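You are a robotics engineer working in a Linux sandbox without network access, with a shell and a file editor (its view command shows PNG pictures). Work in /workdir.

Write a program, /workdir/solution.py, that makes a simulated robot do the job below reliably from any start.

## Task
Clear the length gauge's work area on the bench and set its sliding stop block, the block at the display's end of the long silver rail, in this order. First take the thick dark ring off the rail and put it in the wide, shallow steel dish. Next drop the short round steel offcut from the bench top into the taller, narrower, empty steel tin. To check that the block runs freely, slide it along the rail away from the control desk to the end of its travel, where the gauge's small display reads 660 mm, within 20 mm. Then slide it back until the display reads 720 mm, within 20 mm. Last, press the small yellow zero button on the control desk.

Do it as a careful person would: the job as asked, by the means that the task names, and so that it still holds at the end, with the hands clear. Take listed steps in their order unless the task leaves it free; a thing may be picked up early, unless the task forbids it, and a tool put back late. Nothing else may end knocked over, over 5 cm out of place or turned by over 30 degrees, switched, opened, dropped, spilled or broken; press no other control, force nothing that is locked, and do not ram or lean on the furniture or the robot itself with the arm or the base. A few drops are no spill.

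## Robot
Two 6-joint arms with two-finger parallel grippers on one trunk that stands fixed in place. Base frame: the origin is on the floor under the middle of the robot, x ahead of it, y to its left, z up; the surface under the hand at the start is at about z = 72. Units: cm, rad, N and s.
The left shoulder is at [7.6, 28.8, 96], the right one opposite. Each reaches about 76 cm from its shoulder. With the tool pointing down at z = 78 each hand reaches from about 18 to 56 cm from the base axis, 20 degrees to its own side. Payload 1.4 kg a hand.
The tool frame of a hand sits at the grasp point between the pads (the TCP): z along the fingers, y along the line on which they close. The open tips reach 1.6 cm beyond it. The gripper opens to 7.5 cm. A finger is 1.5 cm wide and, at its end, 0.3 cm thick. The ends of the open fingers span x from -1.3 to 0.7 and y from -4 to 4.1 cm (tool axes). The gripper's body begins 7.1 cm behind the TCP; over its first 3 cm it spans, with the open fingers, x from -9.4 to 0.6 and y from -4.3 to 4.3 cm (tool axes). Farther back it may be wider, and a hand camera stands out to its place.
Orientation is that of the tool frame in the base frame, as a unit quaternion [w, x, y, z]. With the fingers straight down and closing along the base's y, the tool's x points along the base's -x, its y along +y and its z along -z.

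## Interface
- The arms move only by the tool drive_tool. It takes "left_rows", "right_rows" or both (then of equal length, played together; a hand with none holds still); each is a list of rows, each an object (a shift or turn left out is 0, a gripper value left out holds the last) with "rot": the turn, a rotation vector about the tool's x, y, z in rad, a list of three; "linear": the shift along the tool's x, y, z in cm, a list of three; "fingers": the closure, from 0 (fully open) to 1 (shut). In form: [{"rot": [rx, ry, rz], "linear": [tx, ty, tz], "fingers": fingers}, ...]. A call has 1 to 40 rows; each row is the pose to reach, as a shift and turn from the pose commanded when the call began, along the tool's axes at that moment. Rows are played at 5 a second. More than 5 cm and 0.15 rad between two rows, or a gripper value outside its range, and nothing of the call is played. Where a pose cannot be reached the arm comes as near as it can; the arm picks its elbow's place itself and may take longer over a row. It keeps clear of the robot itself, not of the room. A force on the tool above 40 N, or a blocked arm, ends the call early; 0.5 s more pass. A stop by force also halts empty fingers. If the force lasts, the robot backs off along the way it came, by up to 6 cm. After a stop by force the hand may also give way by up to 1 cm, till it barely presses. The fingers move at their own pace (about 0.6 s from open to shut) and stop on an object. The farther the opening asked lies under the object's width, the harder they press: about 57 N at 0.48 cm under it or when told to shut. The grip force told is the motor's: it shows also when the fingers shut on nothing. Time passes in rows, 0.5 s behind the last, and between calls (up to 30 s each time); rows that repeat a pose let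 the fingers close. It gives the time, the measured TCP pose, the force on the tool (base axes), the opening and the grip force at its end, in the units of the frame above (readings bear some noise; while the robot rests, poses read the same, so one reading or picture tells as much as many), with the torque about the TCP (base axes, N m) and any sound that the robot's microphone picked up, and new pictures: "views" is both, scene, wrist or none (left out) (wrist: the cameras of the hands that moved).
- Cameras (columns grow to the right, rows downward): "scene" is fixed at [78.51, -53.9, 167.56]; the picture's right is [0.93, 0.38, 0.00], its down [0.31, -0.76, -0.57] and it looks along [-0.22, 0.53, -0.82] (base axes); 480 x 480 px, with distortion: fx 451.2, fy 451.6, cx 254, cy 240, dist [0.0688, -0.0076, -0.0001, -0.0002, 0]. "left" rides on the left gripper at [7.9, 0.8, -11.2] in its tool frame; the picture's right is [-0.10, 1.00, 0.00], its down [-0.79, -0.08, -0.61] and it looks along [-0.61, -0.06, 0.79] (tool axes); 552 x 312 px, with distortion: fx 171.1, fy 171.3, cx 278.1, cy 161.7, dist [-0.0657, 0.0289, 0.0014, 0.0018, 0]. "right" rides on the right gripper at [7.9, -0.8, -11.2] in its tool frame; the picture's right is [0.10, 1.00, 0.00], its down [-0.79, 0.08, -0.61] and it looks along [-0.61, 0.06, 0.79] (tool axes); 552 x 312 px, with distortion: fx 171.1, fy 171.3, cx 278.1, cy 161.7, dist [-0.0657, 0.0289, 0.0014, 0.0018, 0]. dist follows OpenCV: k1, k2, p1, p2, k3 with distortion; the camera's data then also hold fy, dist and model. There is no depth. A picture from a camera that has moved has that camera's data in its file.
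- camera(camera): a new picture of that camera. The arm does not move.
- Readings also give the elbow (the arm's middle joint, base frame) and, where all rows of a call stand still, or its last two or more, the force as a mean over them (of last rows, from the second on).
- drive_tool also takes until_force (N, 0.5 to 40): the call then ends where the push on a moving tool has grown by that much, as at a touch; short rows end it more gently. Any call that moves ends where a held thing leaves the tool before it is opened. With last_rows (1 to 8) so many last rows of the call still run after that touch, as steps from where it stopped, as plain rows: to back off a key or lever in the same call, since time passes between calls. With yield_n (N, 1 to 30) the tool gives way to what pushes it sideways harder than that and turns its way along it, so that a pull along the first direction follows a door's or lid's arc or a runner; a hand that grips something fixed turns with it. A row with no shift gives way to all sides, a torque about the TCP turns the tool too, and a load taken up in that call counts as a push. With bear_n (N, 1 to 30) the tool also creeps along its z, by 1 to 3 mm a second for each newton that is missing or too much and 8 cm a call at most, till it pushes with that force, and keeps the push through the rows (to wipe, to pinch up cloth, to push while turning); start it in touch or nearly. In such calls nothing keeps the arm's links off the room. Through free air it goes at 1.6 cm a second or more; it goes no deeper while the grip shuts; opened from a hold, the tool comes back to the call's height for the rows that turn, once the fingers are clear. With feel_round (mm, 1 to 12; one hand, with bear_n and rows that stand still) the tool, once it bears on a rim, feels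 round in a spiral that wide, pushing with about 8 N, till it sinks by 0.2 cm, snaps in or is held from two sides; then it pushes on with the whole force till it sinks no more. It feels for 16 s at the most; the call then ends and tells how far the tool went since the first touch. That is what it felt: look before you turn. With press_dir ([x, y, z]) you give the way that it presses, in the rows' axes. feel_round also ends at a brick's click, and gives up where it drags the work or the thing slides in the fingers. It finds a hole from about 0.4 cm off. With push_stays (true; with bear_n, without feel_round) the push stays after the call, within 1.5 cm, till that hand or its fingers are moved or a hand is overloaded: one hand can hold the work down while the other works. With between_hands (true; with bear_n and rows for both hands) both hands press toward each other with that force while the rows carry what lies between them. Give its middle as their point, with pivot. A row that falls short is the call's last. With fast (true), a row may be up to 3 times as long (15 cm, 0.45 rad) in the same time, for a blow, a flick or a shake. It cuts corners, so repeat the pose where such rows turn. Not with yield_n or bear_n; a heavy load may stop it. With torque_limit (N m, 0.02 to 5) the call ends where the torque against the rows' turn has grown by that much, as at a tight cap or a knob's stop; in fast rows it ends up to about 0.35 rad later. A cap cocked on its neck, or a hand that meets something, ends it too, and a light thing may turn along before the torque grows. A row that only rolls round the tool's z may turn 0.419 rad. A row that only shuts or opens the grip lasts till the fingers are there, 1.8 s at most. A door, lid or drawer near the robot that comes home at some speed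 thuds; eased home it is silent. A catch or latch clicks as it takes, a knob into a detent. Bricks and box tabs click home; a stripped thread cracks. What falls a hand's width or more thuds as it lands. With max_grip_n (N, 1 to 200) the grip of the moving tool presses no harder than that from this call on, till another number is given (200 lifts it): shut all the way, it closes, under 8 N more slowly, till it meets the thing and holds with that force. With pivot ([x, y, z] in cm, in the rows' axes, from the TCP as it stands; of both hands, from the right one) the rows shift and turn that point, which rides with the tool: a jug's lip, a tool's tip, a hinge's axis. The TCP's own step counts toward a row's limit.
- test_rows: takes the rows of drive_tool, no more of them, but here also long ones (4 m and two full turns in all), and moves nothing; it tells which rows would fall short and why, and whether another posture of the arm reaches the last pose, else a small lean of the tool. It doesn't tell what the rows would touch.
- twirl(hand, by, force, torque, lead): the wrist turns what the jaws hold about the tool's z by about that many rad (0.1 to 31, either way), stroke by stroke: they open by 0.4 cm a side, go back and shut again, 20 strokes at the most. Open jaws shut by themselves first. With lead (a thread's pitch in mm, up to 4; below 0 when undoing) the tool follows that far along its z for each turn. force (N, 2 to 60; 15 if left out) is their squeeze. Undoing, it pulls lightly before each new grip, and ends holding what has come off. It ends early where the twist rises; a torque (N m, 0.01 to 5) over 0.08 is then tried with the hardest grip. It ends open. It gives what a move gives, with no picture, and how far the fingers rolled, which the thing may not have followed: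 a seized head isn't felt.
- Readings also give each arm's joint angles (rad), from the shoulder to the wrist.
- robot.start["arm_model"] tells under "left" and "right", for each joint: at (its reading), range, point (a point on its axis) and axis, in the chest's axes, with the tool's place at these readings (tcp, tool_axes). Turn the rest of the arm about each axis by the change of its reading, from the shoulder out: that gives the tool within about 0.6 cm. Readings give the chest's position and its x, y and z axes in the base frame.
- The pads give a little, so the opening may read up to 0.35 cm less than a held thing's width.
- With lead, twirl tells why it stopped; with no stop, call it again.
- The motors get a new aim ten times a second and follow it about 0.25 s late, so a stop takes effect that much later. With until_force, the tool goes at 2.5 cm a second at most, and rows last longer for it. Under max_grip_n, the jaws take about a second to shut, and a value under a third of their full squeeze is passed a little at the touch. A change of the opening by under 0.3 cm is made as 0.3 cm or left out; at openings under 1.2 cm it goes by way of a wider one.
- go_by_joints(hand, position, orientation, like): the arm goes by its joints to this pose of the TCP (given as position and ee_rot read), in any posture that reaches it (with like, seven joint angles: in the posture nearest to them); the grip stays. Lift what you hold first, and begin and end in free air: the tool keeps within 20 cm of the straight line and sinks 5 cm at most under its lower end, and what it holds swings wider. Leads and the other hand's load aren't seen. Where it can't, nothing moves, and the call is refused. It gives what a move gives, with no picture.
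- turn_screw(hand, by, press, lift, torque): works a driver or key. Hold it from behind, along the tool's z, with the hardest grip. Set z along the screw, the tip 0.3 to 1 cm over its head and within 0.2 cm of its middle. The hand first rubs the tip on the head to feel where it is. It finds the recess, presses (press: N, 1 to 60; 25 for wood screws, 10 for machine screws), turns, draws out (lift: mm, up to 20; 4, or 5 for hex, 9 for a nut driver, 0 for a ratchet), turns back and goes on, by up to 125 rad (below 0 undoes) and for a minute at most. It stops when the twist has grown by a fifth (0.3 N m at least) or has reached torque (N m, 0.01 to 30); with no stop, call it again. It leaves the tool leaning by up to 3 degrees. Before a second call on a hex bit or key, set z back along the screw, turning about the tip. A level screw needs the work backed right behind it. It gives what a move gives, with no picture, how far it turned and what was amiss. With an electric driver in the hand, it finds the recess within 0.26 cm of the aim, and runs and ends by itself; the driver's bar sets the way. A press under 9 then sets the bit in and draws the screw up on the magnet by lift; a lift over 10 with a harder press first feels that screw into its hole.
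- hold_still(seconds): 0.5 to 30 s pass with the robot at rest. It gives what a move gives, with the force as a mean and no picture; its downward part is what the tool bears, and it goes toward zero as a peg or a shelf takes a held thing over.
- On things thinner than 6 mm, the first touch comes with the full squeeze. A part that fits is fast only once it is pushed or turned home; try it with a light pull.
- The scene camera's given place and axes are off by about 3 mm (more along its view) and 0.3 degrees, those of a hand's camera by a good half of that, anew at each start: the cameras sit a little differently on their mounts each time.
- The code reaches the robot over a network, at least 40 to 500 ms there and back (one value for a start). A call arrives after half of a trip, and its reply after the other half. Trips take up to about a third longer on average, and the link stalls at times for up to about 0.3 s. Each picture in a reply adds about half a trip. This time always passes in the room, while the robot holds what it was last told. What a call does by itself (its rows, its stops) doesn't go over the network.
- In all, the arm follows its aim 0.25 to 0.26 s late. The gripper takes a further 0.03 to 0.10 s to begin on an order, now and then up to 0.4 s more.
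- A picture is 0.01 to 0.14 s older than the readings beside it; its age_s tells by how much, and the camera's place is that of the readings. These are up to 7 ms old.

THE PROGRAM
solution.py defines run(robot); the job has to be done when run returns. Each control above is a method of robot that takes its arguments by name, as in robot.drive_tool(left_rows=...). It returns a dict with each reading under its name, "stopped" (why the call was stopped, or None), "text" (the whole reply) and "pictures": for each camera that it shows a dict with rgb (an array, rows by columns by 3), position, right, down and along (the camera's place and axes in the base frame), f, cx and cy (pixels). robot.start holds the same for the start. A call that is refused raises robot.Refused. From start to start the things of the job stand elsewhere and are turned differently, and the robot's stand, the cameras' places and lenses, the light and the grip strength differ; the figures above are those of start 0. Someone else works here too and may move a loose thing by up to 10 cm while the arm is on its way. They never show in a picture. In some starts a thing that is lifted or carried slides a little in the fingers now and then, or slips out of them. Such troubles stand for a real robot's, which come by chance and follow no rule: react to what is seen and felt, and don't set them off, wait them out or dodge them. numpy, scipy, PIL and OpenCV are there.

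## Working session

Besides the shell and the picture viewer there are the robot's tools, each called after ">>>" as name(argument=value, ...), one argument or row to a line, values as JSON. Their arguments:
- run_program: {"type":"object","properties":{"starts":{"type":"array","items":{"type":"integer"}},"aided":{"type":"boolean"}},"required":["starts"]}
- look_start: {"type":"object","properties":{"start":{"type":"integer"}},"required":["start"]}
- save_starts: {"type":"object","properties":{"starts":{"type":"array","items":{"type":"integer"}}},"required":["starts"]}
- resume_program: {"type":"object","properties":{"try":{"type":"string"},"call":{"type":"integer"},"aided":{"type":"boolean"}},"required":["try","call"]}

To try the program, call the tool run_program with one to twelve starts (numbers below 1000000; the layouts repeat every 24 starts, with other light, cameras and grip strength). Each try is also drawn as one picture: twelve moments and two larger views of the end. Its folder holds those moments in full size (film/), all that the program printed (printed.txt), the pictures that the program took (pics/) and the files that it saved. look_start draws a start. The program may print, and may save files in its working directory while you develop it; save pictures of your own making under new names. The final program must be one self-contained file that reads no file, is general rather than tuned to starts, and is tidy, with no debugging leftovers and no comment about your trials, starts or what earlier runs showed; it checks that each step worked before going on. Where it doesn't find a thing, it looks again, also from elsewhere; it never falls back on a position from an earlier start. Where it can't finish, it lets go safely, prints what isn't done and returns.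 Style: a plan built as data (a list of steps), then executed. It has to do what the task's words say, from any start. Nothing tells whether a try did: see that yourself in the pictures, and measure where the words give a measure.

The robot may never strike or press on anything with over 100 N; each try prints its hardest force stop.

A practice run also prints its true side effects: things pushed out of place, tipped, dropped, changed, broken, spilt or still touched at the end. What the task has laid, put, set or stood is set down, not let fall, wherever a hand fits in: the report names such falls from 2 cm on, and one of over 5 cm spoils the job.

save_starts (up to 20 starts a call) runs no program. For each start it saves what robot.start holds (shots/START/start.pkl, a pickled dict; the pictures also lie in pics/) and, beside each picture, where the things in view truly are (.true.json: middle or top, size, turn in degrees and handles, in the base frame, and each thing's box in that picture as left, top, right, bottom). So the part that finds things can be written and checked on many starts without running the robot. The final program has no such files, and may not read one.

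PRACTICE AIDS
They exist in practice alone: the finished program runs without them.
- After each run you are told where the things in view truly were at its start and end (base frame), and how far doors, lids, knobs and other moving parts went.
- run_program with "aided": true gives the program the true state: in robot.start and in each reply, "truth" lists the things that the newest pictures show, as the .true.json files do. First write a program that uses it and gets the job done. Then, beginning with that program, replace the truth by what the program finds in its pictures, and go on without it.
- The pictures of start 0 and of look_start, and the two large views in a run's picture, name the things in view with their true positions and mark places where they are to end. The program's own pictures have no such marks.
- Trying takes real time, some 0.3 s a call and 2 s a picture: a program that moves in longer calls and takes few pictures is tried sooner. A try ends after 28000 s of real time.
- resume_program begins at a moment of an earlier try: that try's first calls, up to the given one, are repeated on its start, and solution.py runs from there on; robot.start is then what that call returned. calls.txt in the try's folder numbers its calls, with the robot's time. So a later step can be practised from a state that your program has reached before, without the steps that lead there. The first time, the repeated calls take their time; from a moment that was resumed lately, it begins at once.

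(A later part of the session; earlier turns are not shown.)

```bash
cd /workdir; cat src/p4_arm.py src/p5_cell.py
```

```text
# ---------------------------------------------------------------- moving an arm

JOINT_STIFFNESS = np.array([80.0, 80.0, 80.0, 20.0, 20.0, 20.0])  # N m per rad
# How far a joint's aim must lead it against friction, when it turns down and when it turns up.
USUAL_LEAD = np.radians([[-0.15, -1.0, -0.5, -0.35, -0.25, -0.25], [0.15, 0.7, 0.5, 0.35, 0.25, 0.25]])
LEAD_RANGE = np.radians([0.5, 1.2, 1.5, 1.2, 0.8, 0.8])
LONGEST_SPAN = 51.15
CLOSE_ENOUGH = 0.25
# What sets the true tool pose off the one read: offsets of the six joints, then a turn and a shift of the tool.
USUAL_OFFSETS = np.r_[np.radians([0.0, 0.7, -0.7, 1.5, 0.0, -1.0]), np.zeros(6)]
OFFSET_SPREAD = np.r_[np.radians([0.8, 0.5, 1.0, 3.0, 1.2, 2.2, 0.4, 0.4, 0.4]), 0.55, 0.55, 0.55]
POSTURE_SPREAD = np.r_[np.radians([0.2, 0.2, 0.2, 0.6, 0.5, 0.4, 0.35, 0.35, 0.35]), 0.35, 0.35, 0.35]

# A thing in the hand: its middle and its upright axis, in tool axes.
Held = namedtuple("Held", "name middle up")


class Arm:
    """One soft arm, steered joint by joint with its friction and its load allowed for."""

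    def __init__(self, robot, hand):
        self.robot, self.hand, self.side = robot, hand, SIDES[hand]
        self.limits = np.delete(robot.start["arm_model"][hand]["range"], 2, 0)
        self.leads = USUAL_LEAD.copy()
        self.lead = np.zeros(6)
        self.error = np.eye(4)  # the true tool pose is the one read, times this
        self.offsets = USUAL_OFFSETS.copy()
        self.doubt = 1.0  # the share of their spread that the offsets are still unsure by
        self.held = None
        self.heard = ""
        self.read(robot.start)
        self.aim = self.joints

    def read(self, reply):
        self.joints = np.delete(reply[self.hand + "_joint angles"], 2)
        self.opening = reply[self.hand + "_grip_width"]
        self.heard += str(reply.get("heard") or "")

    @property
    def pose(self):
        return chain(self.side, self.joints)[0]

    @property
    def rest(self):
        """The joint angles at which the arm is clear of the bench, of the other arm and of the scene camera."""
        axes = tool_axes(1.05 * self.side, 1.45, 0.0)
        return joints_for(self.side, frame(axes, arm_base(self.side) - 27.0 * axes[:, 0] + 3.0 * UP))[0]

    @property
    def load(self):
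        return (KINDS[self.held.name].weight if self.held else 0.0) * UP

    @property
    def resting(self):
        return np.abs(self.joints - self.rest).max() < 0.1

    def reaches(self, poses):
        """Whether the arm reaches each of the poses, and its span there."""
        q, span = joints_for(self.side, poses)
        within = (q > self.limits[:, 0] + 0.08) & (q < self.limits[:, 1] - 0.08)
        return within.all(-1) & (span < LONGEST_SPAN), span

    def parts(self, whole):
        """Point clouds (base frame) of what hides things from its own camera, or of the whole arm."""
        pose, joints = chain(self.side, self.joints)
        parts = hand_parts(self.side, self.opening)[:5 if whole else 4]
        if self.held:
            parts.append(ball(self.held.middle, 1.15 * KINDS[self.held.name].radius))
        parts = [apply(pose, part) for part in parts]
        joints = np.vstack([joints, apply(pose, [[-TOOL_ACROSS, 0.0, -22.0]])])
        links = [np.vstack([ball(a, r), ball(b, r)]) for a, b, r in zip(joints, joints[1:], (4.5, 4.5, 7.0))]
        return parts + links if whole else parts

    def slopes(self, q):
        """How the tool turns and shifts, in its own axes, with each joint and with each offset of its own."""
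        poses = chain(self.side, q + 1e-4 * np.eye(7, 6))[0]
        return np.c_[1e4 * as_vector(np.linalg.inv(poses[6]) @ poses[:6]).T, np.eye(6)]

    def give(self, q, force):
        """How far the joints give when the tool exerts this force (N, base axes)."""
        return 0.01 * force @ chain(self.side, q)[0][:3, :3] @ self.slopes(q)[3:, :6] / JOINT_STIFFNESS

    def expect_error(self):
        """Reckon the error of the tool's pose in this posture; gives its covariance."""
        slopes = self.slopes(self.joints)
        self.error = displacement(slopes @ self.offsets)
        return slopes * ((self.doubt * OFFSET_SPREAD) ** 2 + POSTURE_SPREAD ** 2) @ slopes.T

    def learn_offsets(self):
        """Take over what the error that was just seen tells of the offsets."""
        seen, slopes = self.error, self.slopes(self.joints)
        gain = (slopes * (self.doubt * OFFSET_SPREAD) ** 2).T @ np.linalg.inv(self.expect_error())
        self.offsets += gain @ (as_vector(seen) - as_vector(self.error))
        self.error, self.doubt = seen, 0.35

    def jump(self, q):
        """Go by the joints through free air. This also sets the commanded pose afresh."""
        pose = chain(self.side, q)[0]
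        self.read(self.robot.go_by_joints(
            hand=self.hand, position=pose[:3, 3].tolist(), like=np.insert(q, 2, 0.0).tolist(),
            orientation=np.roll(Rotation.from_matrix(pose[:3, :3]).as_quat(), 1).tolist()))
        self.aim, self.lead = q, np.zeros(6)

    def take_up(self):
        """Make the commanded pose known again after a move that ended short of it."""
        aim = joints_for(self.side, shifted(self.pose, 0.5 * UP))[0] + self.give(self.joints, self.load)
        try:
            self.jump(aim)
        except self.robot.Refused:
            self.aim = self.joints + self.give(self.joints, self.load)

    def drive(self, aims, closure=None):
        steps = np.linalg.inv(chain(self.side, self.aim)[0]) @ chain(self.side, np.array(aims))[0]
        rows = [{"linear": step[:3, 3].tolist(), "rot": Rotation.from_matrix(step[:3, :3]).as_rotvec().tolist()}
                for step in steps]
        if closure is not None:
            rows = [dict(row, fingers=closure) for row in rows]
        reply = self.robot.drive_tool(**{self.hand + "_rows": rows})
        self.read(reply)
        self.aim = aims[-1]
        lost = self.held and abs(self.opening - 2 * KINDS[self.held.name].radius) > 0.8
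        if lost:
            self.held = None
        if reply["stopped"] or "out of reach" in reply["text"]:
            self.take_up()
        if lost or reply["stopped"]:
            raise Interrupted("the thing slipped out of the hand" if lost else reply["stopped"])

    def sweep(self, corners):
        """Lead the aim through these pairs of joint angles and pace (cm a row), in as few calls as may be."""
        aims = [self.aim]
        for end, pace in corners:
            poses = chain(self.side, np.linspace(aims[-1], end, 9))[0]
            rows = 8 * max(length(np.diff(poses[:, :3, 3], axis=0)).max() / pace,
                           angle_between(poses[1:], poses[:-1]).max() / 0.125)
            aims += list(np.linspace(aims[-1], end, int(rows) + 2)[1:])
        aims = aims[1:] + aims[-1:]
        while aims:
            turns = angle_between(chain(self.side, np.array(aims[:40]))[0], chain(self.side, self.aim)[0])
            count = np.sum(np.maximum.accumulate(turns) < 2.6)
            self.drive(aims[:count])
            aims = aims[count:]

    def go(self, legs, settle=0, learn=True, force=None):
        """Move straight in joint space through pairs of joint angles and pace, then correct up to settle times.

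        The tool exerts the force; without one, it bears its load.
        """
        force = self.load if force is None else force
        for _ in range(settle + 1):
            corners, start = [], self.joints
            for goal, pace in legs:
                way, turning = (goal > start).astype(int), np.abs(goal - start) > 0.002
                self.lead = np.where(turning, self.leads[way, range(6)], self.lead)
                corners += [(q + self.lead + self.give(q, force), pace) for q in (start, goal)]
                start = goal
            self.sweep(corners)
            if learn:
                self.leads[way, range(6)] += turning * (goal - self.joints)
                self.leads = np.clip(self.leads, USUAL_LEAD - LEAD_RANGE, USUAL_LEAD + LEAD_RANGE)
            if length((self.pose - chain(self.side, goal)[0])[:3, 3]) < CLOSE_ENOUGH:
                break
            legs = legs[-1:]

    def lean(self, force):
        """Exert this force (N, base axes) on top of the present one."""
        self.sweep([(self.aim + self.give(self.joints, force), 0.6)])

    def grip(self, opening):
        self.drive([self.aim] * 4, float(np.clip(1 - opening / FULL_OPENING, 0, 1)))


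# ---------------------------------------------------------------- knowing where things are

SCENE_SPREAD = np.diag([0.005] * 3 + [0.35] * 3) ** 2
CLOSE_SPREAD = np.diag([0.014] * 3 + [0.25] * 3) ** 2
MOVED_AT_MOST = 13.0
Choice = namedtuple("Choice", "cost poses opening")


class Cell:
    """The robot, and what it knows of the gauge and of the things on the bench."""

    def __init__(self, robot):
        self.robot = robot
        self.arms = [Arm(robot, hand) for hand in SIDES]
        self.gauge = None  # from the gauge's frame to the base frame
        self.places = {}  # where the foot of each thing was last seen
        self.mistaken = {name: [] for name in KINDS}  # places that a closer look did not confirm

    def pose_of(self, arm):
        return np.linalg.inv(self.gauge) @ arm.pose @ arm.error

    def base_of(self, arm):
        return apply(np.linalg.inv(self.gauge), [arm_base(arm.side)])[0]

    def solids(self, *without):
        """Boxes and posts of the gauge and of the things, without these boxes and named things."""
        boxes, posts = [box for box in BOXES if box not in without], list(POSTS)
        for name, (x, y, z) in self.places.items():
            if name not in without:
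                posts.append((x, y, KINDS[name].radius, z + KINDS[name].height))
                if name == "block":
                    boxes.append(tuple(np.add(BLOCK_BOX, (0, 0, y, y, 0))))
        return boxes, posts

    def visible_edges(self, view):
        """The fixed edges and those of the things that a picture should show."""
        def shown(edges, *own):
            return edges[view.shows(edges[:, :3], self.solids(*own))]

        things = [shown(outline(name, place, view.eye), name) for name, place in self.places.items()]
        return np.vstack([shown(GAUGE_EDGES, *REST_BOXES), shown(BENCH_EDGES)]), np.vstack([np.zeros((0, 7))] + things)

    def picture(self, camera):
        return self.robot.camera(camera=camera)["pictures"][camera]

    def scene_view(self):
        parts = [part for arm in self.arms for part in arm.parts(whole=True)]
        view = View(self.picture("scene"), np.linalg.inv(self.gauge), parts)
        view.align(*self.visible_edges(view), view.pose, SCENE_SPREAD, [2.5])
        return view

    def hand_view(self, arm, close=False):
        """A picture from the hand, from which its true pose is learnt; close trusts what was learnt last."""
        spread = CLOSE_SPREAD if close else arm.expect_error()
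        view = View(self.picture(arm.hand), self.pose_of(arm) @ np.linalg.inv(arm.pose), arm.parts(whole=False))
        self.correct(arm, view, spread)
        return view

    def correct(self, arm, view, spread):
        blurs = [3.0, 2.0] if spread is CLOSE_SPREAD else [6.0, 4.5, 3.0]
        correction, view.quality = view.align(*self.visible_edges(view), self.pose_of(arm), spread, blurs)
        arm.error = arm.error @ displacement(correction)

    def possible_places(self, view, name, vessel, within):
        """The places in a picture where the thing could stand: in the vessel, else on the bench or on the rail."""
        def on(level, middle, radius):
            places = view.places_on(level, kind.height)
            return places[length((places - middle)[:, :2]) < radius] if radius else places

        kind, found = KINDS[name], []
        if name == "block":
            return vectors(0.0, np.arange(TRAVEL_END - 1, 1, 0.1), RAIL)
        if vessel:
            return on(VESSELS[vessel].floor, self.places[vessel], VESSELS[vessel].inner_radius - kind.radius + 0.5)
        boxes, posts = self.solids(name, "ring", "offcut")
        for level in (BENCH, RAIL) if name == "ring" else (BENCH,):
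            places = on(level, self.places.get(name), within)
            places = places[inside(places, BENCH_AREA if level == BENCH else RAIL_BOX)]
            room = distance(places + 0.1 * UP, [box for box in boxes if box[-1] > level], posts, horizon=kind.radius)
            found.append(places[room > 0.8 * kind.radius])
        places = np.vstack(found)
        return places[np.min([length((places - self.base_of(arm))[:, :2]) for arm in self.arms], 0) < 75]

    def find(self, view, name, vessel=None, within=None):
        """Look for a thing in a picture, within so many cm of its last place; note its place if it is seen."""
        place, fit = view.search(name, self.possible_places(view, name, vessel, within), self.solids(name, vessel),
                                 [] if within else self.mistaken[name])
        # Less will do in a vessel, and where the best place far and wide is the one that the thing had.
        expected = vessel or (fit and within == MOVED_AT_MOST and length(place - self.places[name]) < 1.0)
        seen = fit >= KINDS[name].sure * (0.7 if expected else 1.0)
        if seen:
            self.places[name] = place
        return seen

    def follow(self, view, name):
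        """Look for a thing where it was, then as far off as it may have been moved."""
        return self.find(view, name, within=1.0) or self.find(view, name, within=MOVED_AT_MOST)

    def refresh(self):
        """Bring the places of the known things that the scene camera sees up to date; gives their names."""
        view = self.scene_view()
        return [name for name, place in list(self.places.items())
                if view.shows(outline(name, place, view.eye, 18)[:, :3], self.solids(name)).mean() > 0.7
                and self.follow(view, name)]

    def sight(self, arm, name, close=False):
        """Look at a thing from the hand, to learn where it is from there. Tells whether it is seen."""
        view = self.hand_view(arm, close)
        seen = name in self.places and self.follow(view, name)
        self.correct(arm, view, CLOSE_SPREAD)
        if seen:
            self.find(view, name, within=1.0)
        if close and view.quality > 0.6:
            arm.learn_offsets()
        return seen or (name in ("block", "button") and view.quality > 0.5)

    def lookouts(self):
        """Take each hand in turn to places high over the bench; yields the arm at each."""
        for arm in self.arms:
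            for azimuth, reach in ((0.0, 30.0), (-0.7, 32.0), (-0.5, 48.0), (0.0, 48.0), (0.6, 36.0)):
                axes = tool_axes(azimuth * arm.side, np.radians(80.0), 0.0)
                out = vectors(np.cos(azimuth * arm.side), np.sin(azimuth * arm.side), 0.0)
                self.clear_for(arm)
                self.rise(arm)
                arm.go([(joints_for(arm.side, frame(axes, arm_base(arm.side) + reach * out - 3.0 * UP))[0], 3.0)])
                yield arm

    def find_gauge(self):
        """Find the gauge in the scene camera's picture, else from the hands."""
        for arm in itertools.chain([None], self.lookouts()):
            parts = arm.parts(whole=False) if arm else [part for a in self.arms for part in a.parts(whole=True)]
            view = View(self.picture(arm.hand if arm else "scene"), np.eye(4), parts)
            gauge = find_gauge(view)
            if gauge is not None:
                view.pose = np.linalg.inv(gauge) @ view.pose
                pivot, spread = (np.linalg.inv(gauge) @ arm.pose, arm.expect_error()) if arm else (view.pose, SCENE_SPREAD)
                if view.align(*self.visible_edges(view), pivot, spread, [3.0])[1] > 0.45:
                    self.gauge = gauge
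                    return
        raise Failed("the gauge was not found")

    def seek(self, *names):
        """Look for things all over the bench: in the scene picture, and failing that from the hands."""
        self.clear_for(next((arm for arm in self.arms if arm.held), None))
        for arm in itertools.chain([None], self.lookouts()):
            view = self.hand_view(arm) if arm else self.scene_view()
            names = [name for name in names if not self.find(view, name)]
            if not names:
                return
        raise Failed(f"the {names[0]} was not found")

    def locate(self, *names):
        """Make sure of the places of these things."""
        seen = self.refresh() if all(name in self.places for name in names) else []
        if not set(names) <= set(seen):
            self.seek(*(name for name in names if name not in seen))

    # ------------------------------------------------------------ choosing poses and ways

    def as_read(self, arm, poses):
        return self.gauge @ poses @ np.linalg.inv(arm.error)

    def clearance(self, arm, poses, opening, held=None, touch=(), into=None):
        """The room round the fingers, and round the rest of the hand, at each pose.

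        The fingers may touch the bench and the boxes or things in touch, and may enter the vessel into.
        """
        parts = hand_parts(arm.side, opening)
        load = [ball(held.middle, KINDS[held.name].radius)] if held else []
        fingers, rest = apply(poses, np.vstack(parts[:2] + load)), apply(poses, np.vstack(parts[2:]))
        boxes, posts = self.solids(into, *touch)
        hoops = [(*self.places[into][:2], VESSELS[into].inner_radius, KINDS[into].radius,
                  BENCH + KINDS[into].height)] if into else []
        near = distance(fingers, boxes + WALL_BOXES, posts, hoops)
        boxes, posts = self.solids(into)
        far = np.minimum(distance(rest, boxes + WALL_BOXES, posts, hoops), rest[..., 2] - BENCH)
        far = np.minimum(far, distance(apply(self.gauge, rest), *ROBOT_BODY))
        return near.min(-1), far.min(-1)

    def stances(self, arm, targets, pitches, yaws=(0,), rolls=(0,)):
        """All pairs of a target and tool axes with these angles (degrees), and a small cost for the awkward ones."""
        index, pitch, yaw, roll = (a.ravel() for a in np.meshgrid(range(len(targets)), pitches, yaws, rolls))
        targets = np.asarray(targets, float)[index]
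        to = targets - self.base_of(arm)
        axes = tool_axes(np.arctan2(to[:, 1], to[:, 0]) + np.radians(yaw), np.radians(pitch), np.radians(roll))
        return targets, axes, 0.0004 * yaw ** 2 + 0.002 * np.abs(roll)

    def choose(self, arm, poses, cost, opening, steady, **allowed):
        """The cheapest row of poses (n, k, 4, 4) that the arm reaches with room to spare, or None.

        With steady, a turn from the hand's present orientation costs too.
        """
        reached, span = arm.reaches(self.as_read(arm, poses))
        cost = cost + 2.0 * np.maximum(span.max(1) - 50.0, 0) ** 2
        if steady:
            cost = cost + 1.5 * angle_between(poses[:, 0], self.pose_of(arm))
        order = np.flatnonzero(reached.all(1) & np.isfinite(cost))
        order, best = order[np.argsort(cost[order])[:900]], None
        while len(order):
            batch, order = order[:60], order[60:]
            near, far = (room.min(1) for room in self.clearance(arm, poses[batch], opening, **allowed))
            total = cost[batch] + 4.0 * np.maximum(1.3 - near, 0) ** 2 + 1.2 * np.maximum(2.8 - far, 0) ** 2
            total[(near < -0.1) | (far < 0.2)] = np.inf
            if total.min() < (best.cost if best else np.inf):
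                best = Choice(total.min(), poses[batch[total.argmin()]], opening)
                order = order[cost[order] < best.cost]
        return best

    def move(self, arm, *poses, pace=1.2, **how):
        arm.go([(joints_for(arm.side, self.as_read(arm, pose))[0], pace) for pose in poses], **how)

    def travel(self, arm, goal):
        """Take the hand to these joint angles over whatever is in the way, and no higher than it needs to."""
        def raised(q, level):
            pose = chain(arm.side, q)[0]
            lift, back = max(level - pose[2, 3], 0.0), (arm_base(arm.side) - pose[:3, 3]) * [1, 1, 0]
            lifted = [shifted(pose, lift * (UP + share * back / length(back))) for share in (0.0, 0.25, 0.6)]
            return joints_for(arm.side, next((p for p in lifted if joints_for(arm.side, p)[1] < 50.8), lifted[-1]))[0]

        def room(start, end):
            poses = np.linalg.inv(self.gauge) @ chain(arm.side, np.linspace(start, end, 25))[0] @ arm.error
            return min(3.5, poses[:, 2, 3].min() - 5.0 - BENCH,
                       *(r.min() for r in self.clearance(arm, poses, arm.opening, held=arm.held)))

        ways = [(raised(arm.joints, level), raised(goal, level)) for level in np.arange(78.0, 102.0, 2.0)]
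        start, end = max(ways, key=lambda way: room(*way))
        legs = [(arm.joints, start, 1.8), (start, end, 3.0), (end, goal, 1.5)]
        legs = [(to, pace) for at, to, pace in legs if np.abs(to - at).max() > 0.002]
        if legs:
            arm.go(legs)

    def rise(self, arm):
        """Take the hand up to a height at which nothing is in its way."""
        pose = arm.pose
        if pose[2, 3] < 91.0:
            back = (arm_base(arm.side) - pose[:3, 3]) * [1, 1, 0]
            pose = shifted(pose, (93.0 - pose[2, 3]) * UP + back * max(0.0, 1 - 66.0 / length(back)))
            arm.go([(joints_for(arm.side, pose)[0], 2.0)])

    def clear_for(self, arm):
        """Put all arms but this one to rest."""
        for other in self.arms:
            if other is arm or other.resting:
                continue
            if self.gauge is None:
                other.jump(other.rest)
            else:
                self.travel(other, other.rest)

    def hover(self, arm, name, pose):
        """Go to this pose and look at the thing. Tells whether it is there."""
        self.travel(arm, joints_for(arm.side, self.as_read(arm, pose))[0])
        in_scene = name in self.refresh()
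        if self.sight(arm, name):
            return True
        if name in KINDS:
            if in_scene and any(length(place - self.places[name]) < 1.0 for place in self.mistaken[name]):
                return True
            self.mistaken[name].append(self.places[name])
            self.seek(name)
        return False

    def approach(self, arm, name, plan, high, low):
        """Bring the hand to low cm over the first pose that plan(steady) chooses for the named thing.

        It looks from high cm over it, plans anew and looks again from low. Gives the choice, fitted
        to the last look, or None if the thing is not there or is out of reach.
        """
        self.clear_for(arm)
        looked, hidden_at = False, np.inf
        for _ in range(8):
            choice = plan(looked)
            if choice is None:
                return None
            if not arm.held and abs(arm.opening - choice.opening) > 0.3:
                arm.grip(choice.opening)
            over, here = shifted(choice.poses[0], high * UP), self.pose_of(arm)
            if not looked or length((over - here)[:3, 3]) > 3.5 or angle_between(over, here) > 0.3:
                looked = self.hover(arm, name, over)
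                if not looked:
                    return None
                continue
            before = self.places.get(name, np.zeros(3))
            self.move(arm, over, shifted(choice.poses[0], low * UP), settle=1)
            # A thing that is twice seen from above, but not from low, is only hidden from there.
            seen = self.sight(arm, name, close=True) or length(before - hidden_at) < 0.5
            moved = self.places.get(name, np.zeros(3)) - before
            if seen and length(moved) < 1.0:
                poses = shifted(choice.poses, moved)
                if length((shifted(poses[0], low * UP) - self.pose_of(arm))[:2, 3]) > CLOSE_ENOUGH:
                    self.move(arm, shifted(poses[0], low * UP), settle=1)
                return choice._replace(poses=poses)
            self.move(arm, over)
            looked, hidden_at = False, before
        return None
```

```bash
cd /workdir; cat src/p6_steps.py; cat src/dev.py; cat src/build.sh; cat tmp/t16.py
```

```text
# ---------------------------------------------------------------- taking and stowing things

RELAY_COST = 8.0  # of setting a thing down and taking it up anew


def cheapest(choices):
    return min((choice for choice in choices if choice), key=lambda choice: choice.cost, default=None)


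def handiest(cell, name, plan):
    """The arm for which plan(arm) costs least."""
    choices = [(choice.cost, arm.side, arm) for arm in cell.arms for choice in [plan(arm)] if choice]
    if not choices:
        raise Failed(f"the {name} is out of reach")
    return min(choices)[2]


def plan_grasp(cell, arm, name, steady):
    """A grasp across the upright thing, as steep as the reach allows, with the fingertips just over its support."""
    kind, place = KINDS[name], cell.places[name]
    targets, axes, cost = cell.stances(arm, [place], np.r_[24:50:2, 50:91:5], range(-30, 31, 6),
                                       (0, -8, 8, -16, 16, -30, 30, -60, 60, -90, 90))
    slope, pitch = np.abs(axes[:, 2, 1]), np.degrees(np.arcsin(-axes[:, 2, 2]))
    cost = np.where(slope < 0.27, cost + 25 * slope ** 2 + 0.02 * np.abs(pitch - 72), np.inf)
    choices = []
    for slack in (1.2, 0.7):
        opening = min(2 * (kind.radius + slack), FULL_OPENING)
        fingers = np.vstack(hand_parts(arm.side, opening)[:2])
        origins = targets - axes @ [0.0, 0.0, 0.8]
        origins[:, 2] = place[2] + 0.17 * kind.height - (axes[:, 2] @ fingers.T).min(1)
        poses = frame(axes, origins)
        lenses = apply(poses, [LENS]) + np.outer([kind.height, 7.0], UP)
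        hidden = blocked(place + kind.height / 2 * UP, lenses, *cell.solids(name), shrink=-0.5) @ [0.7, 3.0]
        support = [RAIL_BOX] if place[2] == RAIL else []
        choices.append(cell.choose(arm, np.stack([poses, shifted(poses, 7.0 * UP)], 1), cost + hidden + 1.2 - slack,
                                   opening, steady, touch=[name] + support))
    return cheapest(choices)


def held_at(cell, name, pose):
    """How the thing will sit in a hand that closes on it at this pose."""
    middle = apply(np.linalg.inv(pose), [cell.places[name] + KINDS[name].height / 2 * UP])[0]
    return Held(name, middle * [1, 0, 1], pose[2, :3])


def plan_set_down(cell, arm, held, spots, steady, into=None, spot_cost=lambda spots: 0.0):
    """A pose in which the held thing stands nearly level on one of the spots."""
    kind = KINDS[held.name]
    yaws, rolls = (range(-24, 25, 6), (0, -12, 12)) if into else ((0,), (0,))
    targets, axes, cost = cell.stances(arm, spots, range(30, 91, 4), yaws, rolls)
    tilt = np.arccos(np.clip(axes[:, 2] @ held.up, -1, 1))
    heights = kind.height / 2 * np.cos(tilt) + kind.radius * np.sin(tilt)
    poses = frame(axes, targets + heights[:, None] * UP - axes @ held.middle)
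    cost = np.where(tilt < 0.5, cost + 8 * tilt ** 2 + spot_cost(targets), np.inf)
    return cell.choose(arm, np.stack([poses, shifted(poses, 8.0 * UP)], 1), cost, 2 * kind.radius + 1.4, steady,
                       held=held, into=into, touch=[held.name])


def plan_stow(cell, arm, held, vessel, steady):
    """A pose to let go: on the floor of the dish, or with the fingertips inside the mouth of the tin."""
    middle = cell.places[vessel] * [1, 1, 0]
    if vessel == "dish":
        back = (cell.base_of(arm) - middle) * [1, 1, 0]
        spots = [middle + by * back / length(back) + VESSELS[vessel].floor * UP for by in (0.0, 1.0, 2.0)]
        return plan_set_down(cell, arm, held, spots, steady, vessel, lambda at: 0.3 * length((at - middle)[:, :2]))
    mouth = middle + (BENCH + KINDS[vessel].height) * UP
    targets, axes, cost = cell.stances(arm, [mouth], range(42, 91, 4), (0, -12, 12), (0, -30, 30))
    choices = []
    for depth, across in itertools.product((2.4, 1.6), (-0.3, -1.2)):
        origins = targets - axes @ [across, 0.0, -0.3]
        origins[:, 2] = mouth[2] - depth - axes[:, 2] @ held.middle
        poses = frame(axes, origins)
        choices.append(cell.choose(arm, np.stack([poses, shifted(poses, 8.0 * UP)], 1), cost + 2.4 - depth,
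                                   2 * KINDS[held.name].radius + 1.0, steady, held=held, into=vessel, touch=[held.name]))
    return cheapest(choices)


def plan_relay(cell, arm, target):
    """A pose that sets the held thing on a free spot of the bench, handy for the arm nearest to the target."""
    helper = min((cell.base_of(other) for other in cell.arms), key=lambda base: length(base - target))
    spots = vectors(*np.meshgrid(np.arange(-46, -7, 3.0), np.arange(-60, 40, 3.0)), BENCH).reshape(-1, 3)
    solids = cell.solids(arm.held.name)

    def spot_cost(at):
        crowding = np.maximum(10.0 - distance(at, *solids, horizon=10.0), 0)
        return 0.15 * crowding ** 2 + 0.1 * np.maximum(np.abs(length((at - helper)[:, :2]) - 38.0) - 8.0, 0)

    spots = spots[distance(spots, *solids, horizon=6.0) > 5.5]
    return plan_set_down(cell, arm, arm.held, spots, False, spot_cost=spot_cost)


def pick(cell, name, vessel):
    """Take the thing with the arm that best suits both the grasp and the vessel."""
    def both(arm):
        grasp = plan_grasp(cell, arm, name, False)
        stowing = grasp and plan_stow(cell, arm, held_at(cell, name, grasp.poses[0]), vessel, False)
        return grasp and grasp._replace(cost=grasp.cost + min(stowing.cost if stowing else np.inf, RELAY_COST))

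    arm = handiest(cell, name, both)
    choice = cell.approach(arm, name, lambda steady: plan_grasp(cell, arm, name, steady), 7.0, KINDS[name].height + 0.4)
    if choice is None:
        return
    pose = choice.poses[0]
    cell.move(arm, pose, pace=0.8, settle=1, learn=False)
    arm.grip(0.0)
    if abs(arm.opening - 2 * KINDS[name].radius) < 0.45:
        arm.held = held_at(cell, name, cell.pose_of(arm))
        del cell.places[name]
    else:
        arm.grip(choice.opening)
    cell.move(arm, choice.poses[1])


def let_go(cell, arm, choice, onto_support):
    """Lower the held thing, let its support take its weight if it has one, open and rise."""
    pose, held = choice.poses[0], arm.held
    cell.move(arm, shifted(pose, 0.8 * UP), pace=0.8)
    cell.move(arm, pose, pace=0.6, learn=False, force=np.zeros(3) if onto_support else None)
    arm.held = None
    cell.places[held.name] = apply(pose, [held.middle])[0] * [1, 1, 0] + BENCH * UP
    arm.grip(choice.opening)
    cell.move(arm, choice.poses[1])


def set_aside(cell, arm, target):
    choice = plan_relay(cell, arm, target)
    if choice is None:
        raise Failed(f"there is no free spot for the {arm.held.name}")
    cell.travel(arm, joints_for(arm.side, cell.as_read(arm, choice.poses[1]))[0])
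    cell.hand_view(arm)
    let_go(cell, arm, choice, True)


def put(cell, arm, vessel):
    """Put the held thing into the vessel, or on the bench if this grasp cannot; tells whether it went in."""
    held = arm.held
    direct = plan_stow(cell, arm, held, vessel, False)
    if direct is None or direct.cost > RELAY_COST:
        set_aside(cell, arm, cell.places[vessel])
        return False
    low = 4.2 if vessel == "dish" else 4.5
    choice = cell.approach(arm, vessel, lambda steady: plan_stow(cell, arm, held, vessel, steady), 8.0, low)
    if choice is None:
        return False
    let_go(cell, arm, choice, vessel == "dish")
    return True


def lies_in(cell, arm, name, vessel):
    """After letting go: whether the thing is seen in the vessel or, if that hides it, nowhere round it."""
    place = cell.places.pop(name)
    view = cell.hand_view(arm)
    cell.places[name] = place
    return cell.find(view, name, vessel) or not cell.find(view, name, within=20.0)


def stow(cell, name, vessel):
    """Move a loose thing into a vessel, taking it up again whenever it is missed, lost or set aside."""
    for _ in range(16):
        try:
            arm = next((arm for arm in cell.arms if arm.held), None)
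            if arm is None:
                cell.locate(vessel, name)
                pick(cell, name, vessel)
            elif put(cell, arm, vessel) and lies_in(cell, arm, name, vessel):
                cell.places.pop(name, None)
                return
        except Interrupted as reason:
            print(f"Trying the {name} again: {reason}")
    raise Failed(f"the {name} did not get into the {vessel}")


# ---------------------------------------------------------------- the block and the button

SLIDING_FORCE = 3.5  # N
HAND_PLAY = 0.2  # how far a pushing hand stays behind its reading


def plan_push(cell, arm, goal, steady):
    """Poses in which the edge of the shut fingers, lying flat, pushes the block's knob to y = goal."""
    start = cell.places["block"][1]
    way = np.sign(goal - start)
    middle = np.array([0.0, (start + goal) / 2, PUSH_LEVEL])
    _, axes, cost = cell.stances(arm, [middle], range(12, 51, 2), range(-18, 19, 6), (-90, -75, 75, 90))
    straight = axes[:, 1, 0] * way > 0
    edge = np.where(straight[:, None], [FINGER_EDGE, 0.0, 0.3], [-1.9, 0.0, 0.3])
    along = np.einsum("nij,nj->ni", axes, np.where(straight[:, None], [0.0, 0.0, 1.0], [0.7, 0.0, 0.7]))
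    normal = np.cross(UP, along)
    normal *= (way * np.sign(normal[:, 1]) / length(normal))[:, None]
    contact = -np.einsum("nij,nj->ni", axes, edge) - KNOB_RADIUS * normal + PUSH_LEVEL * UP
    stops = [(start - 1.3 * way, 0.0), (start - 1.3 * way, 6.0), (goal, 0.0), (goal, 6.0)]
    poses = np.stack([frame(axes, contact + [0.0, y, z]) for y, z in stops], 1)
    cost = np.where(normal[:, 1] * way > 0.75, cost + 5 * normal[:, 0] ** 2, np.inf)
    return cell.choose(arm, poses, cost, 0.0, steady, touch=["block"])


def push(cell, arm, choice, goal):
    """Come down beside the knob, push it along, harder while the hand falls short, and rise clear of it."""
    start, end = choice.poses[0], choice.poses[2]
    stroke = (end - start)[:3, 3]
    way = stroke / length(stroke)
    cell.move(arm, start, pace=0.8, settle=1)
    force = cell.gauge[:3, :3] @ way
    cell.move(arm, *(shifted(start, share * stroke) for share in (1 / 3, 2 / 3, 1)), pace=0.6, learn=False,
              force=SLIDING_FORCE * force)
    for _ in range(2):
        if dot((end - cell.pose_of(arm))[:3, 3], way) > 0.6:
            arm.lean(1.5 * force)
    cell.places["block"] = np.array([0.0, goal, RAIL])
    clear = shifted(end, -2.5 * way)
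    cell.move(arm, clear, shifted(clear, 6.0 * UP))


def slide(cell, reading):
    """Push the block until the display shows this reading; at the end of its travel, push it onto its stop."""
    goal = TRAVEL_END + (reading - END_READING) / 10
    for attempt in range(7):
        try:
            cell.clear_for(None)
            cell.locate("block")
            off = goal - cell.places["block"][1]
            if abs(off) < 0.8 + 0.1 * attempt:
                return
            aim = goal + np.sign(off) * (HAND_PLAY + 1.1 * (reading == END_READING))
            arm = handiest(cell, "block", lambda arm: plan_push(cell, arm, aim, False))
            choice = cell.approach(arm, "block", lambda steady: plan_push(cell, arm, aim, steady), 6.0, 2.5)
            if choice:
                push(cell, arm, choice, goal)
        except Interrupted as reason:
            print(f"Trying the block again: {reason}")
    raise Failed(f"the block did not get to {reading:.0f} mm")


def plan_press(cell, arm, steady):
    """A steep pose with the tips of the shut fingers on the middle of the zero button."""
    top = np.array([*ZERO_BUTTON[:2], ZERO_BUTTON[3]])
    targets, axes, cost = cell.stances(arm, [top], range(36, 77, 2), (0, -8, 8), (-90, -60, -30, 0, 30, 60, 90))
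    poses = frame(axes, targets - axes @ [0.0, 0.0, TIP] + 0.6 * np.abs(axes[:, 2, :1]) * UP)
    cost = cost + 3.0 * (1 + axes[:, 2, 2]) + 1.5 * np.abs(axes[:, 2, 0])
    return cell.choose(arm, np.stack([poses, shifted(poses, 6.0 * UP)], 1), cost, 0.0, steady, touch=[DESK_BOX])


def press_zero(cell):
    """Press the zero button with a growing force until it has clicked and is home."""
    for _ in range(5):
        try:
            arm = handiest(cell, "button", lambda arm: plan_press(cell, arm, False))
            choice = cell.approach(arm, "button", lambda steady: plan_press(cell, arm, steady), 6.0, 1.5)
            if choice is None:
                continue
            arm.heard = ""
            cell.move(arm, shifted(choice.poses[0], -0.4 * UP), pace=0.6, learn=False, force=-UP)
            for _ in range(4):
                if "click" not in arm.heard:
                    arm.lean(-2.0 * UP)
            if "click" in arm.heard:
                arm.lean(-4.0 * UP)
            cell.move(arm, choice.poses[1])
            if "click" in arm.heard:
                return
        except Interrupted as reason:
            print(f"Trying the button again: {reason}")
    raise Failed("the button did not click")


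# ---------------------------------------------------------------- the job


def begin(cell):
    for arm in cell.arms:
        arm.jump(arm.rest)
    cell.find_gauge()
    cell.seek(*KINDS)


def finish(cell):
    """Set down what a hand may still hold, and take both hands clear."""
    for arm in cell.arms:
        if arm.held:
            set_aside(cell, arm, cell.pose_of(arm)[:3, 3])
    cell.clear_for(None)


PLAN = [
    ("find the gauge and the things", begin, ()),
    ("put the ring in the dish", stow, ("ring", "dish")),
    ("drop the offcut into the tin", stow, ("offcut", "tin")),
    ("slide the block to the end of its travel, 660 mm", slide, (660.0,)),
    ("slide the block back to 720 mm", slide, (720.0,)),
    ("press the zero button", press_zero, ()),
]


def run(robot):
    cell = Cell(robot)
    for number, (title, action, arguments) in enumerate(PLAN):
        try:
            action(cell, *arguments)
        except (Failed, Interrupted, robot.Refused) as reason:
            print(f"Stopped: {reason}. Not done: " + "; ".join(step[0] for step in PLAN[number:]))
            break
        print("Done: " + title)
    try:
        finish(cell)
    except (Failed, Interrupted, robot.Refused) as reason:
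        print(f"The hands could not be taken clear: {reason}")


# ======== development hooks (not part of the final program)
import os, pickle, time, traceback
np.set_printoptions(precision=2, suppress=True, linewidth=190)
_NAMES = {'ring': 'thread ring gauge', 'offcut': 'steel offcut', 'tin': 'scrap tin', 'dish': 'steel parts dish'}
_out = ['']
_T = {}
def _p(*a):
    _out.append(' '.join(str(x) for x in a))
    if len(_out) % 10 == 0: open('log.txt', 'w').write('\n'.join(_out) + '\n')
class _Log:
    def __init__(s, robot): s.r = robot; s.start = robot.start; s.Refused = robot.Refused; s.n = 0; s.t = 0
    def __getattr__(s, n):
        def f(**k):
            o = getattr(s.r, n)(**k); s.n += 1; s.t = o.get('time_s', s.t)
            for t in o.get('truth', []): _T[t['name']] = t
            if o.get('stopped') or o.get('heard'): _p('  !', s.n, o.get('stopped'), o.get('heard'))
            if o.get('stopped') or 'short' in o['text']: _T['notes'] = _T.get('notes', '') + f' !{s.n}'
            if 'short' in o['text']: _p('  !!', s.n, [l for l in o['text'].split('\n') if 'short' in l])
            return o
        return f
_cell = []
_views = []
def _keep(view):
    _views.append(view)
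    if len(_views) > 1: _views[-2].fields = _views[-2].crests = None
def _wrap(obj, name, after):
    old = obj[name] if isinstance(obj, dict) else getattr(obj, name)
    def new(*a, **k):
        r = old(*a, **k); after(r, *a, **k); return r
    if isinstance(obj, dict): obj[name] = new
    else: setattr(obj, name, new)
_wrap(Cell, '__init__', lambda r, c, robot: _cell.append(c))
def _search(r, view, name, places, solids, doubted): view.found = getattr(view, 'found', []) + [(name, r[0], r[1])]
_wrap(View, 'search', _search)
def _hv(view, c, arm, close=False):
    view.tag = f'{c.robot.n}_{arm.hand}'; _keep(view); e = c.pose_of(arm); r = np.linalg.inv(c.gauge) @ arm.pose
    _p(' look', view.tag, 'close' if close else '', 'q%.2f' % view.quality, 'rot', np.degrees(Rotation.from_matrix(arm.error[:3, :3]).as_rotvec()).round(1), 't', (e - r)[:3, 3], 'at', e[:3, 3].round(1))
    view.edges = np.vstack(c.visible_edges(view)); view.state = (dict(c.places), arm.hand, arm.joints, arm.opening, arm.error, arm.held and tuple(arm.held), c.gauge, close)
_wrap(Cell, 'hand_view', _hv)
def _sv(view, c):
    view.tag = f'{c.robot.n}_scene'; _keep(view); view.edges = np.vstack(c.visible_edges(view)); view.state = (dict(c.places), c.gauge)
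_wrap(Cell, 'scene_view', _sv)
_wrap(Cell, 'picture', lambda r, c, cam: _pics.append((c.robot.n, cam, r, [(a.joints, a.opening) for a in c.arms])))
_pics = []
def _find(r, c, view, name, vessel=None, within=None):
    n, p, f = view.found[-1]
    if 'scene' in view.tag and _out[-1].startswith(' scene ' + view.tag): _out[-1] += f' | {name} {f:.2f} {None if p is None else p[:2].round(1)}'
    else: _p(' scene ' + view.tag if 'scene' in view.tag else '   find', name, '%.2f' % f, None if p is None else p.round(2))
_wrap(Cell, 'find', _find)
def _go(r, arm, legs, settle=0, learn=True, force=None):
    goal = legs[-1][0]
    g = chain(arm.side, goal)[0]; e = (arm.pose - g)[:3, 3]
    if length(e) > (0.35 if settle else 0.8) or not learn: _p('   go', arm.robot.n, arm.hand, g[:3, 3].round(1), 'err', e, 'dq', np.degrees(arm.joints - goal).round(1), 'settle' * bool(settle), 'touch' * (not learn))
_wrap(Arm, 'go', _go)
_wrap(Arm, 'lean', lambda r, arm, f: _p('   lean', arm.robot.n, f, arm.pose[:3, 3]))
_wrap(Arm, 'grip', lambda r, arm, o: _p('   grip', arm.robot.n, arm.hand, '%.1f' % o, arm.opening))
def _ap(ch, c, arm, name, plan, high, low):
    if ch is None: _p(' APPROACH', name, 'None'); return
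    P = c.as_read(arm, ch.poses); q, sp = joints_for(arm.side, P); n, f = c.clearance(arm, ch.poses[:1], ch.opening, touch=[name, RAIL_BOX, DESK_BOX], into=name if name in VESSELS else None)
    _p(' APPROACH', name, arm.hand, 't%.0f' % c.robot.t, 'cost %.1f' % ch.cost, 'pitch %.0f' % np.degrees(np.arcsin(-ch.poses[0, 2, 2])), 'yaw/roll', np.degrees(q[0, 4:] - [np.pi / 2, 0]).round(), 'span %.1f' % sp.max(), 'room', n, f, 'open %.1f' % ch.opening)
_wrap(Cell, 'approach', _ap)
for _n in ('pick', 'put', 'set_aside', 'lies_in'):
    _wrap(globals(), _n, lambda r, *a, _n=_n: _p(_n.upper(), r, {k: (_T[v]['centre'], _T[v].get('tilt')) for k, v in _NAMES.items() if v in _T and k in ('ring', 'offcut')} or ''))
_run = run
def run(robot):
    global print
    real = print
    def print(*a):
        _p('##', 't%.0f' % r.t, *a)
        if not a[0].startswith('Done'): real(*a)
    t0 = time.process_time(); r = _Log(robot)
    try: _run(r)
    except Exception: print(traceback.format_exc())
    finally:
        print('calls', r.n, 'sim %.0f' % r.t, 'cpu %.0f' % (time.process_time() - t0), 'MB', __import__('resource').getrusage(0).ru_maxrss // 1024, _T.get('notes', ''))
        open('log.txt', 'w').write('\n'.join(_out) + '\n')
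        pickle.dump({'pics': _pics, 'views': [(v.tag, v.pose, v.state, getattr(v, 'found', [])) for v in _views]}, open('log.pkl', 'wb'))
        for v in _views:
            im = v.rgb[:, :, ::-1].copy(); im[v.free == 0, 0] = 130
            for u, w in v.pixels(v.edges[::2, :3]).round().astype(int):
                if 0 <= w < im.shape[0] and 0 <= u < im.shape[1]: im[w, u] = (0, 0, 255)
            for n, p, f in getattr(v, 'found', []):
                if p is not None:
                    for u, w in v.pixels(outline(n, p, v.eye, 36)[:, :3]).round().astype(int):
                        if 0 <= w < im.shape[0] and 0 <= u < im.shape[1]: im[w, u] = (0, 255, 0) if f >= KINDS[n].sure else (255, 0, 255)
            cv2.putText(im, v.tag + ' ' + ' '.join('%s%.2f' % (n[0], f) for n, p, f in getattr(v, 'found', [])), (2, im.shape[0] - 6), 0, .45, (0, 255, 255), 1)
            cv2.imwrite('v%03d_%s.jpg' % (int(v.tag.split('_')[0]), v.tag.split('_')[1]), im, [1, 92])
        print = real
#!/bin/bash
cd /workdir/src; cat p1_model.py p2_kin.py p3_vision.py p4_arm.py p5_cell.py p6_steps.py > ../final.py
if [ "$1" = final ]; then cp ../final.py ../solution.py; else cat ../final.py dev.py > ../solution.py; fi
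import pickle,glob,sys,numpy as np
for d in sys.argv[1:]:
  for f in sorted(glob.glob(f'/workdir/runs/{d}/log.pkl')):
    L=pickle.load(open(f,'rb'));last={};out=[]
    for tag,pose,st,found in L['views']:
        for n,p in st[0].items():
            if n in last and n!='block' and 1.2<np.linalg.norm((p-last[n])[:2])<14: out.append(f'{n}@{tag} {np.linalg.norm((p-last[n])[:2]):.1f}')
            last[n]=p
    print(f.split('/')[-2],out,[l.strip() for l in open(f.replace('log.pkl','printed.txt')) if 'calls' not in l])
```

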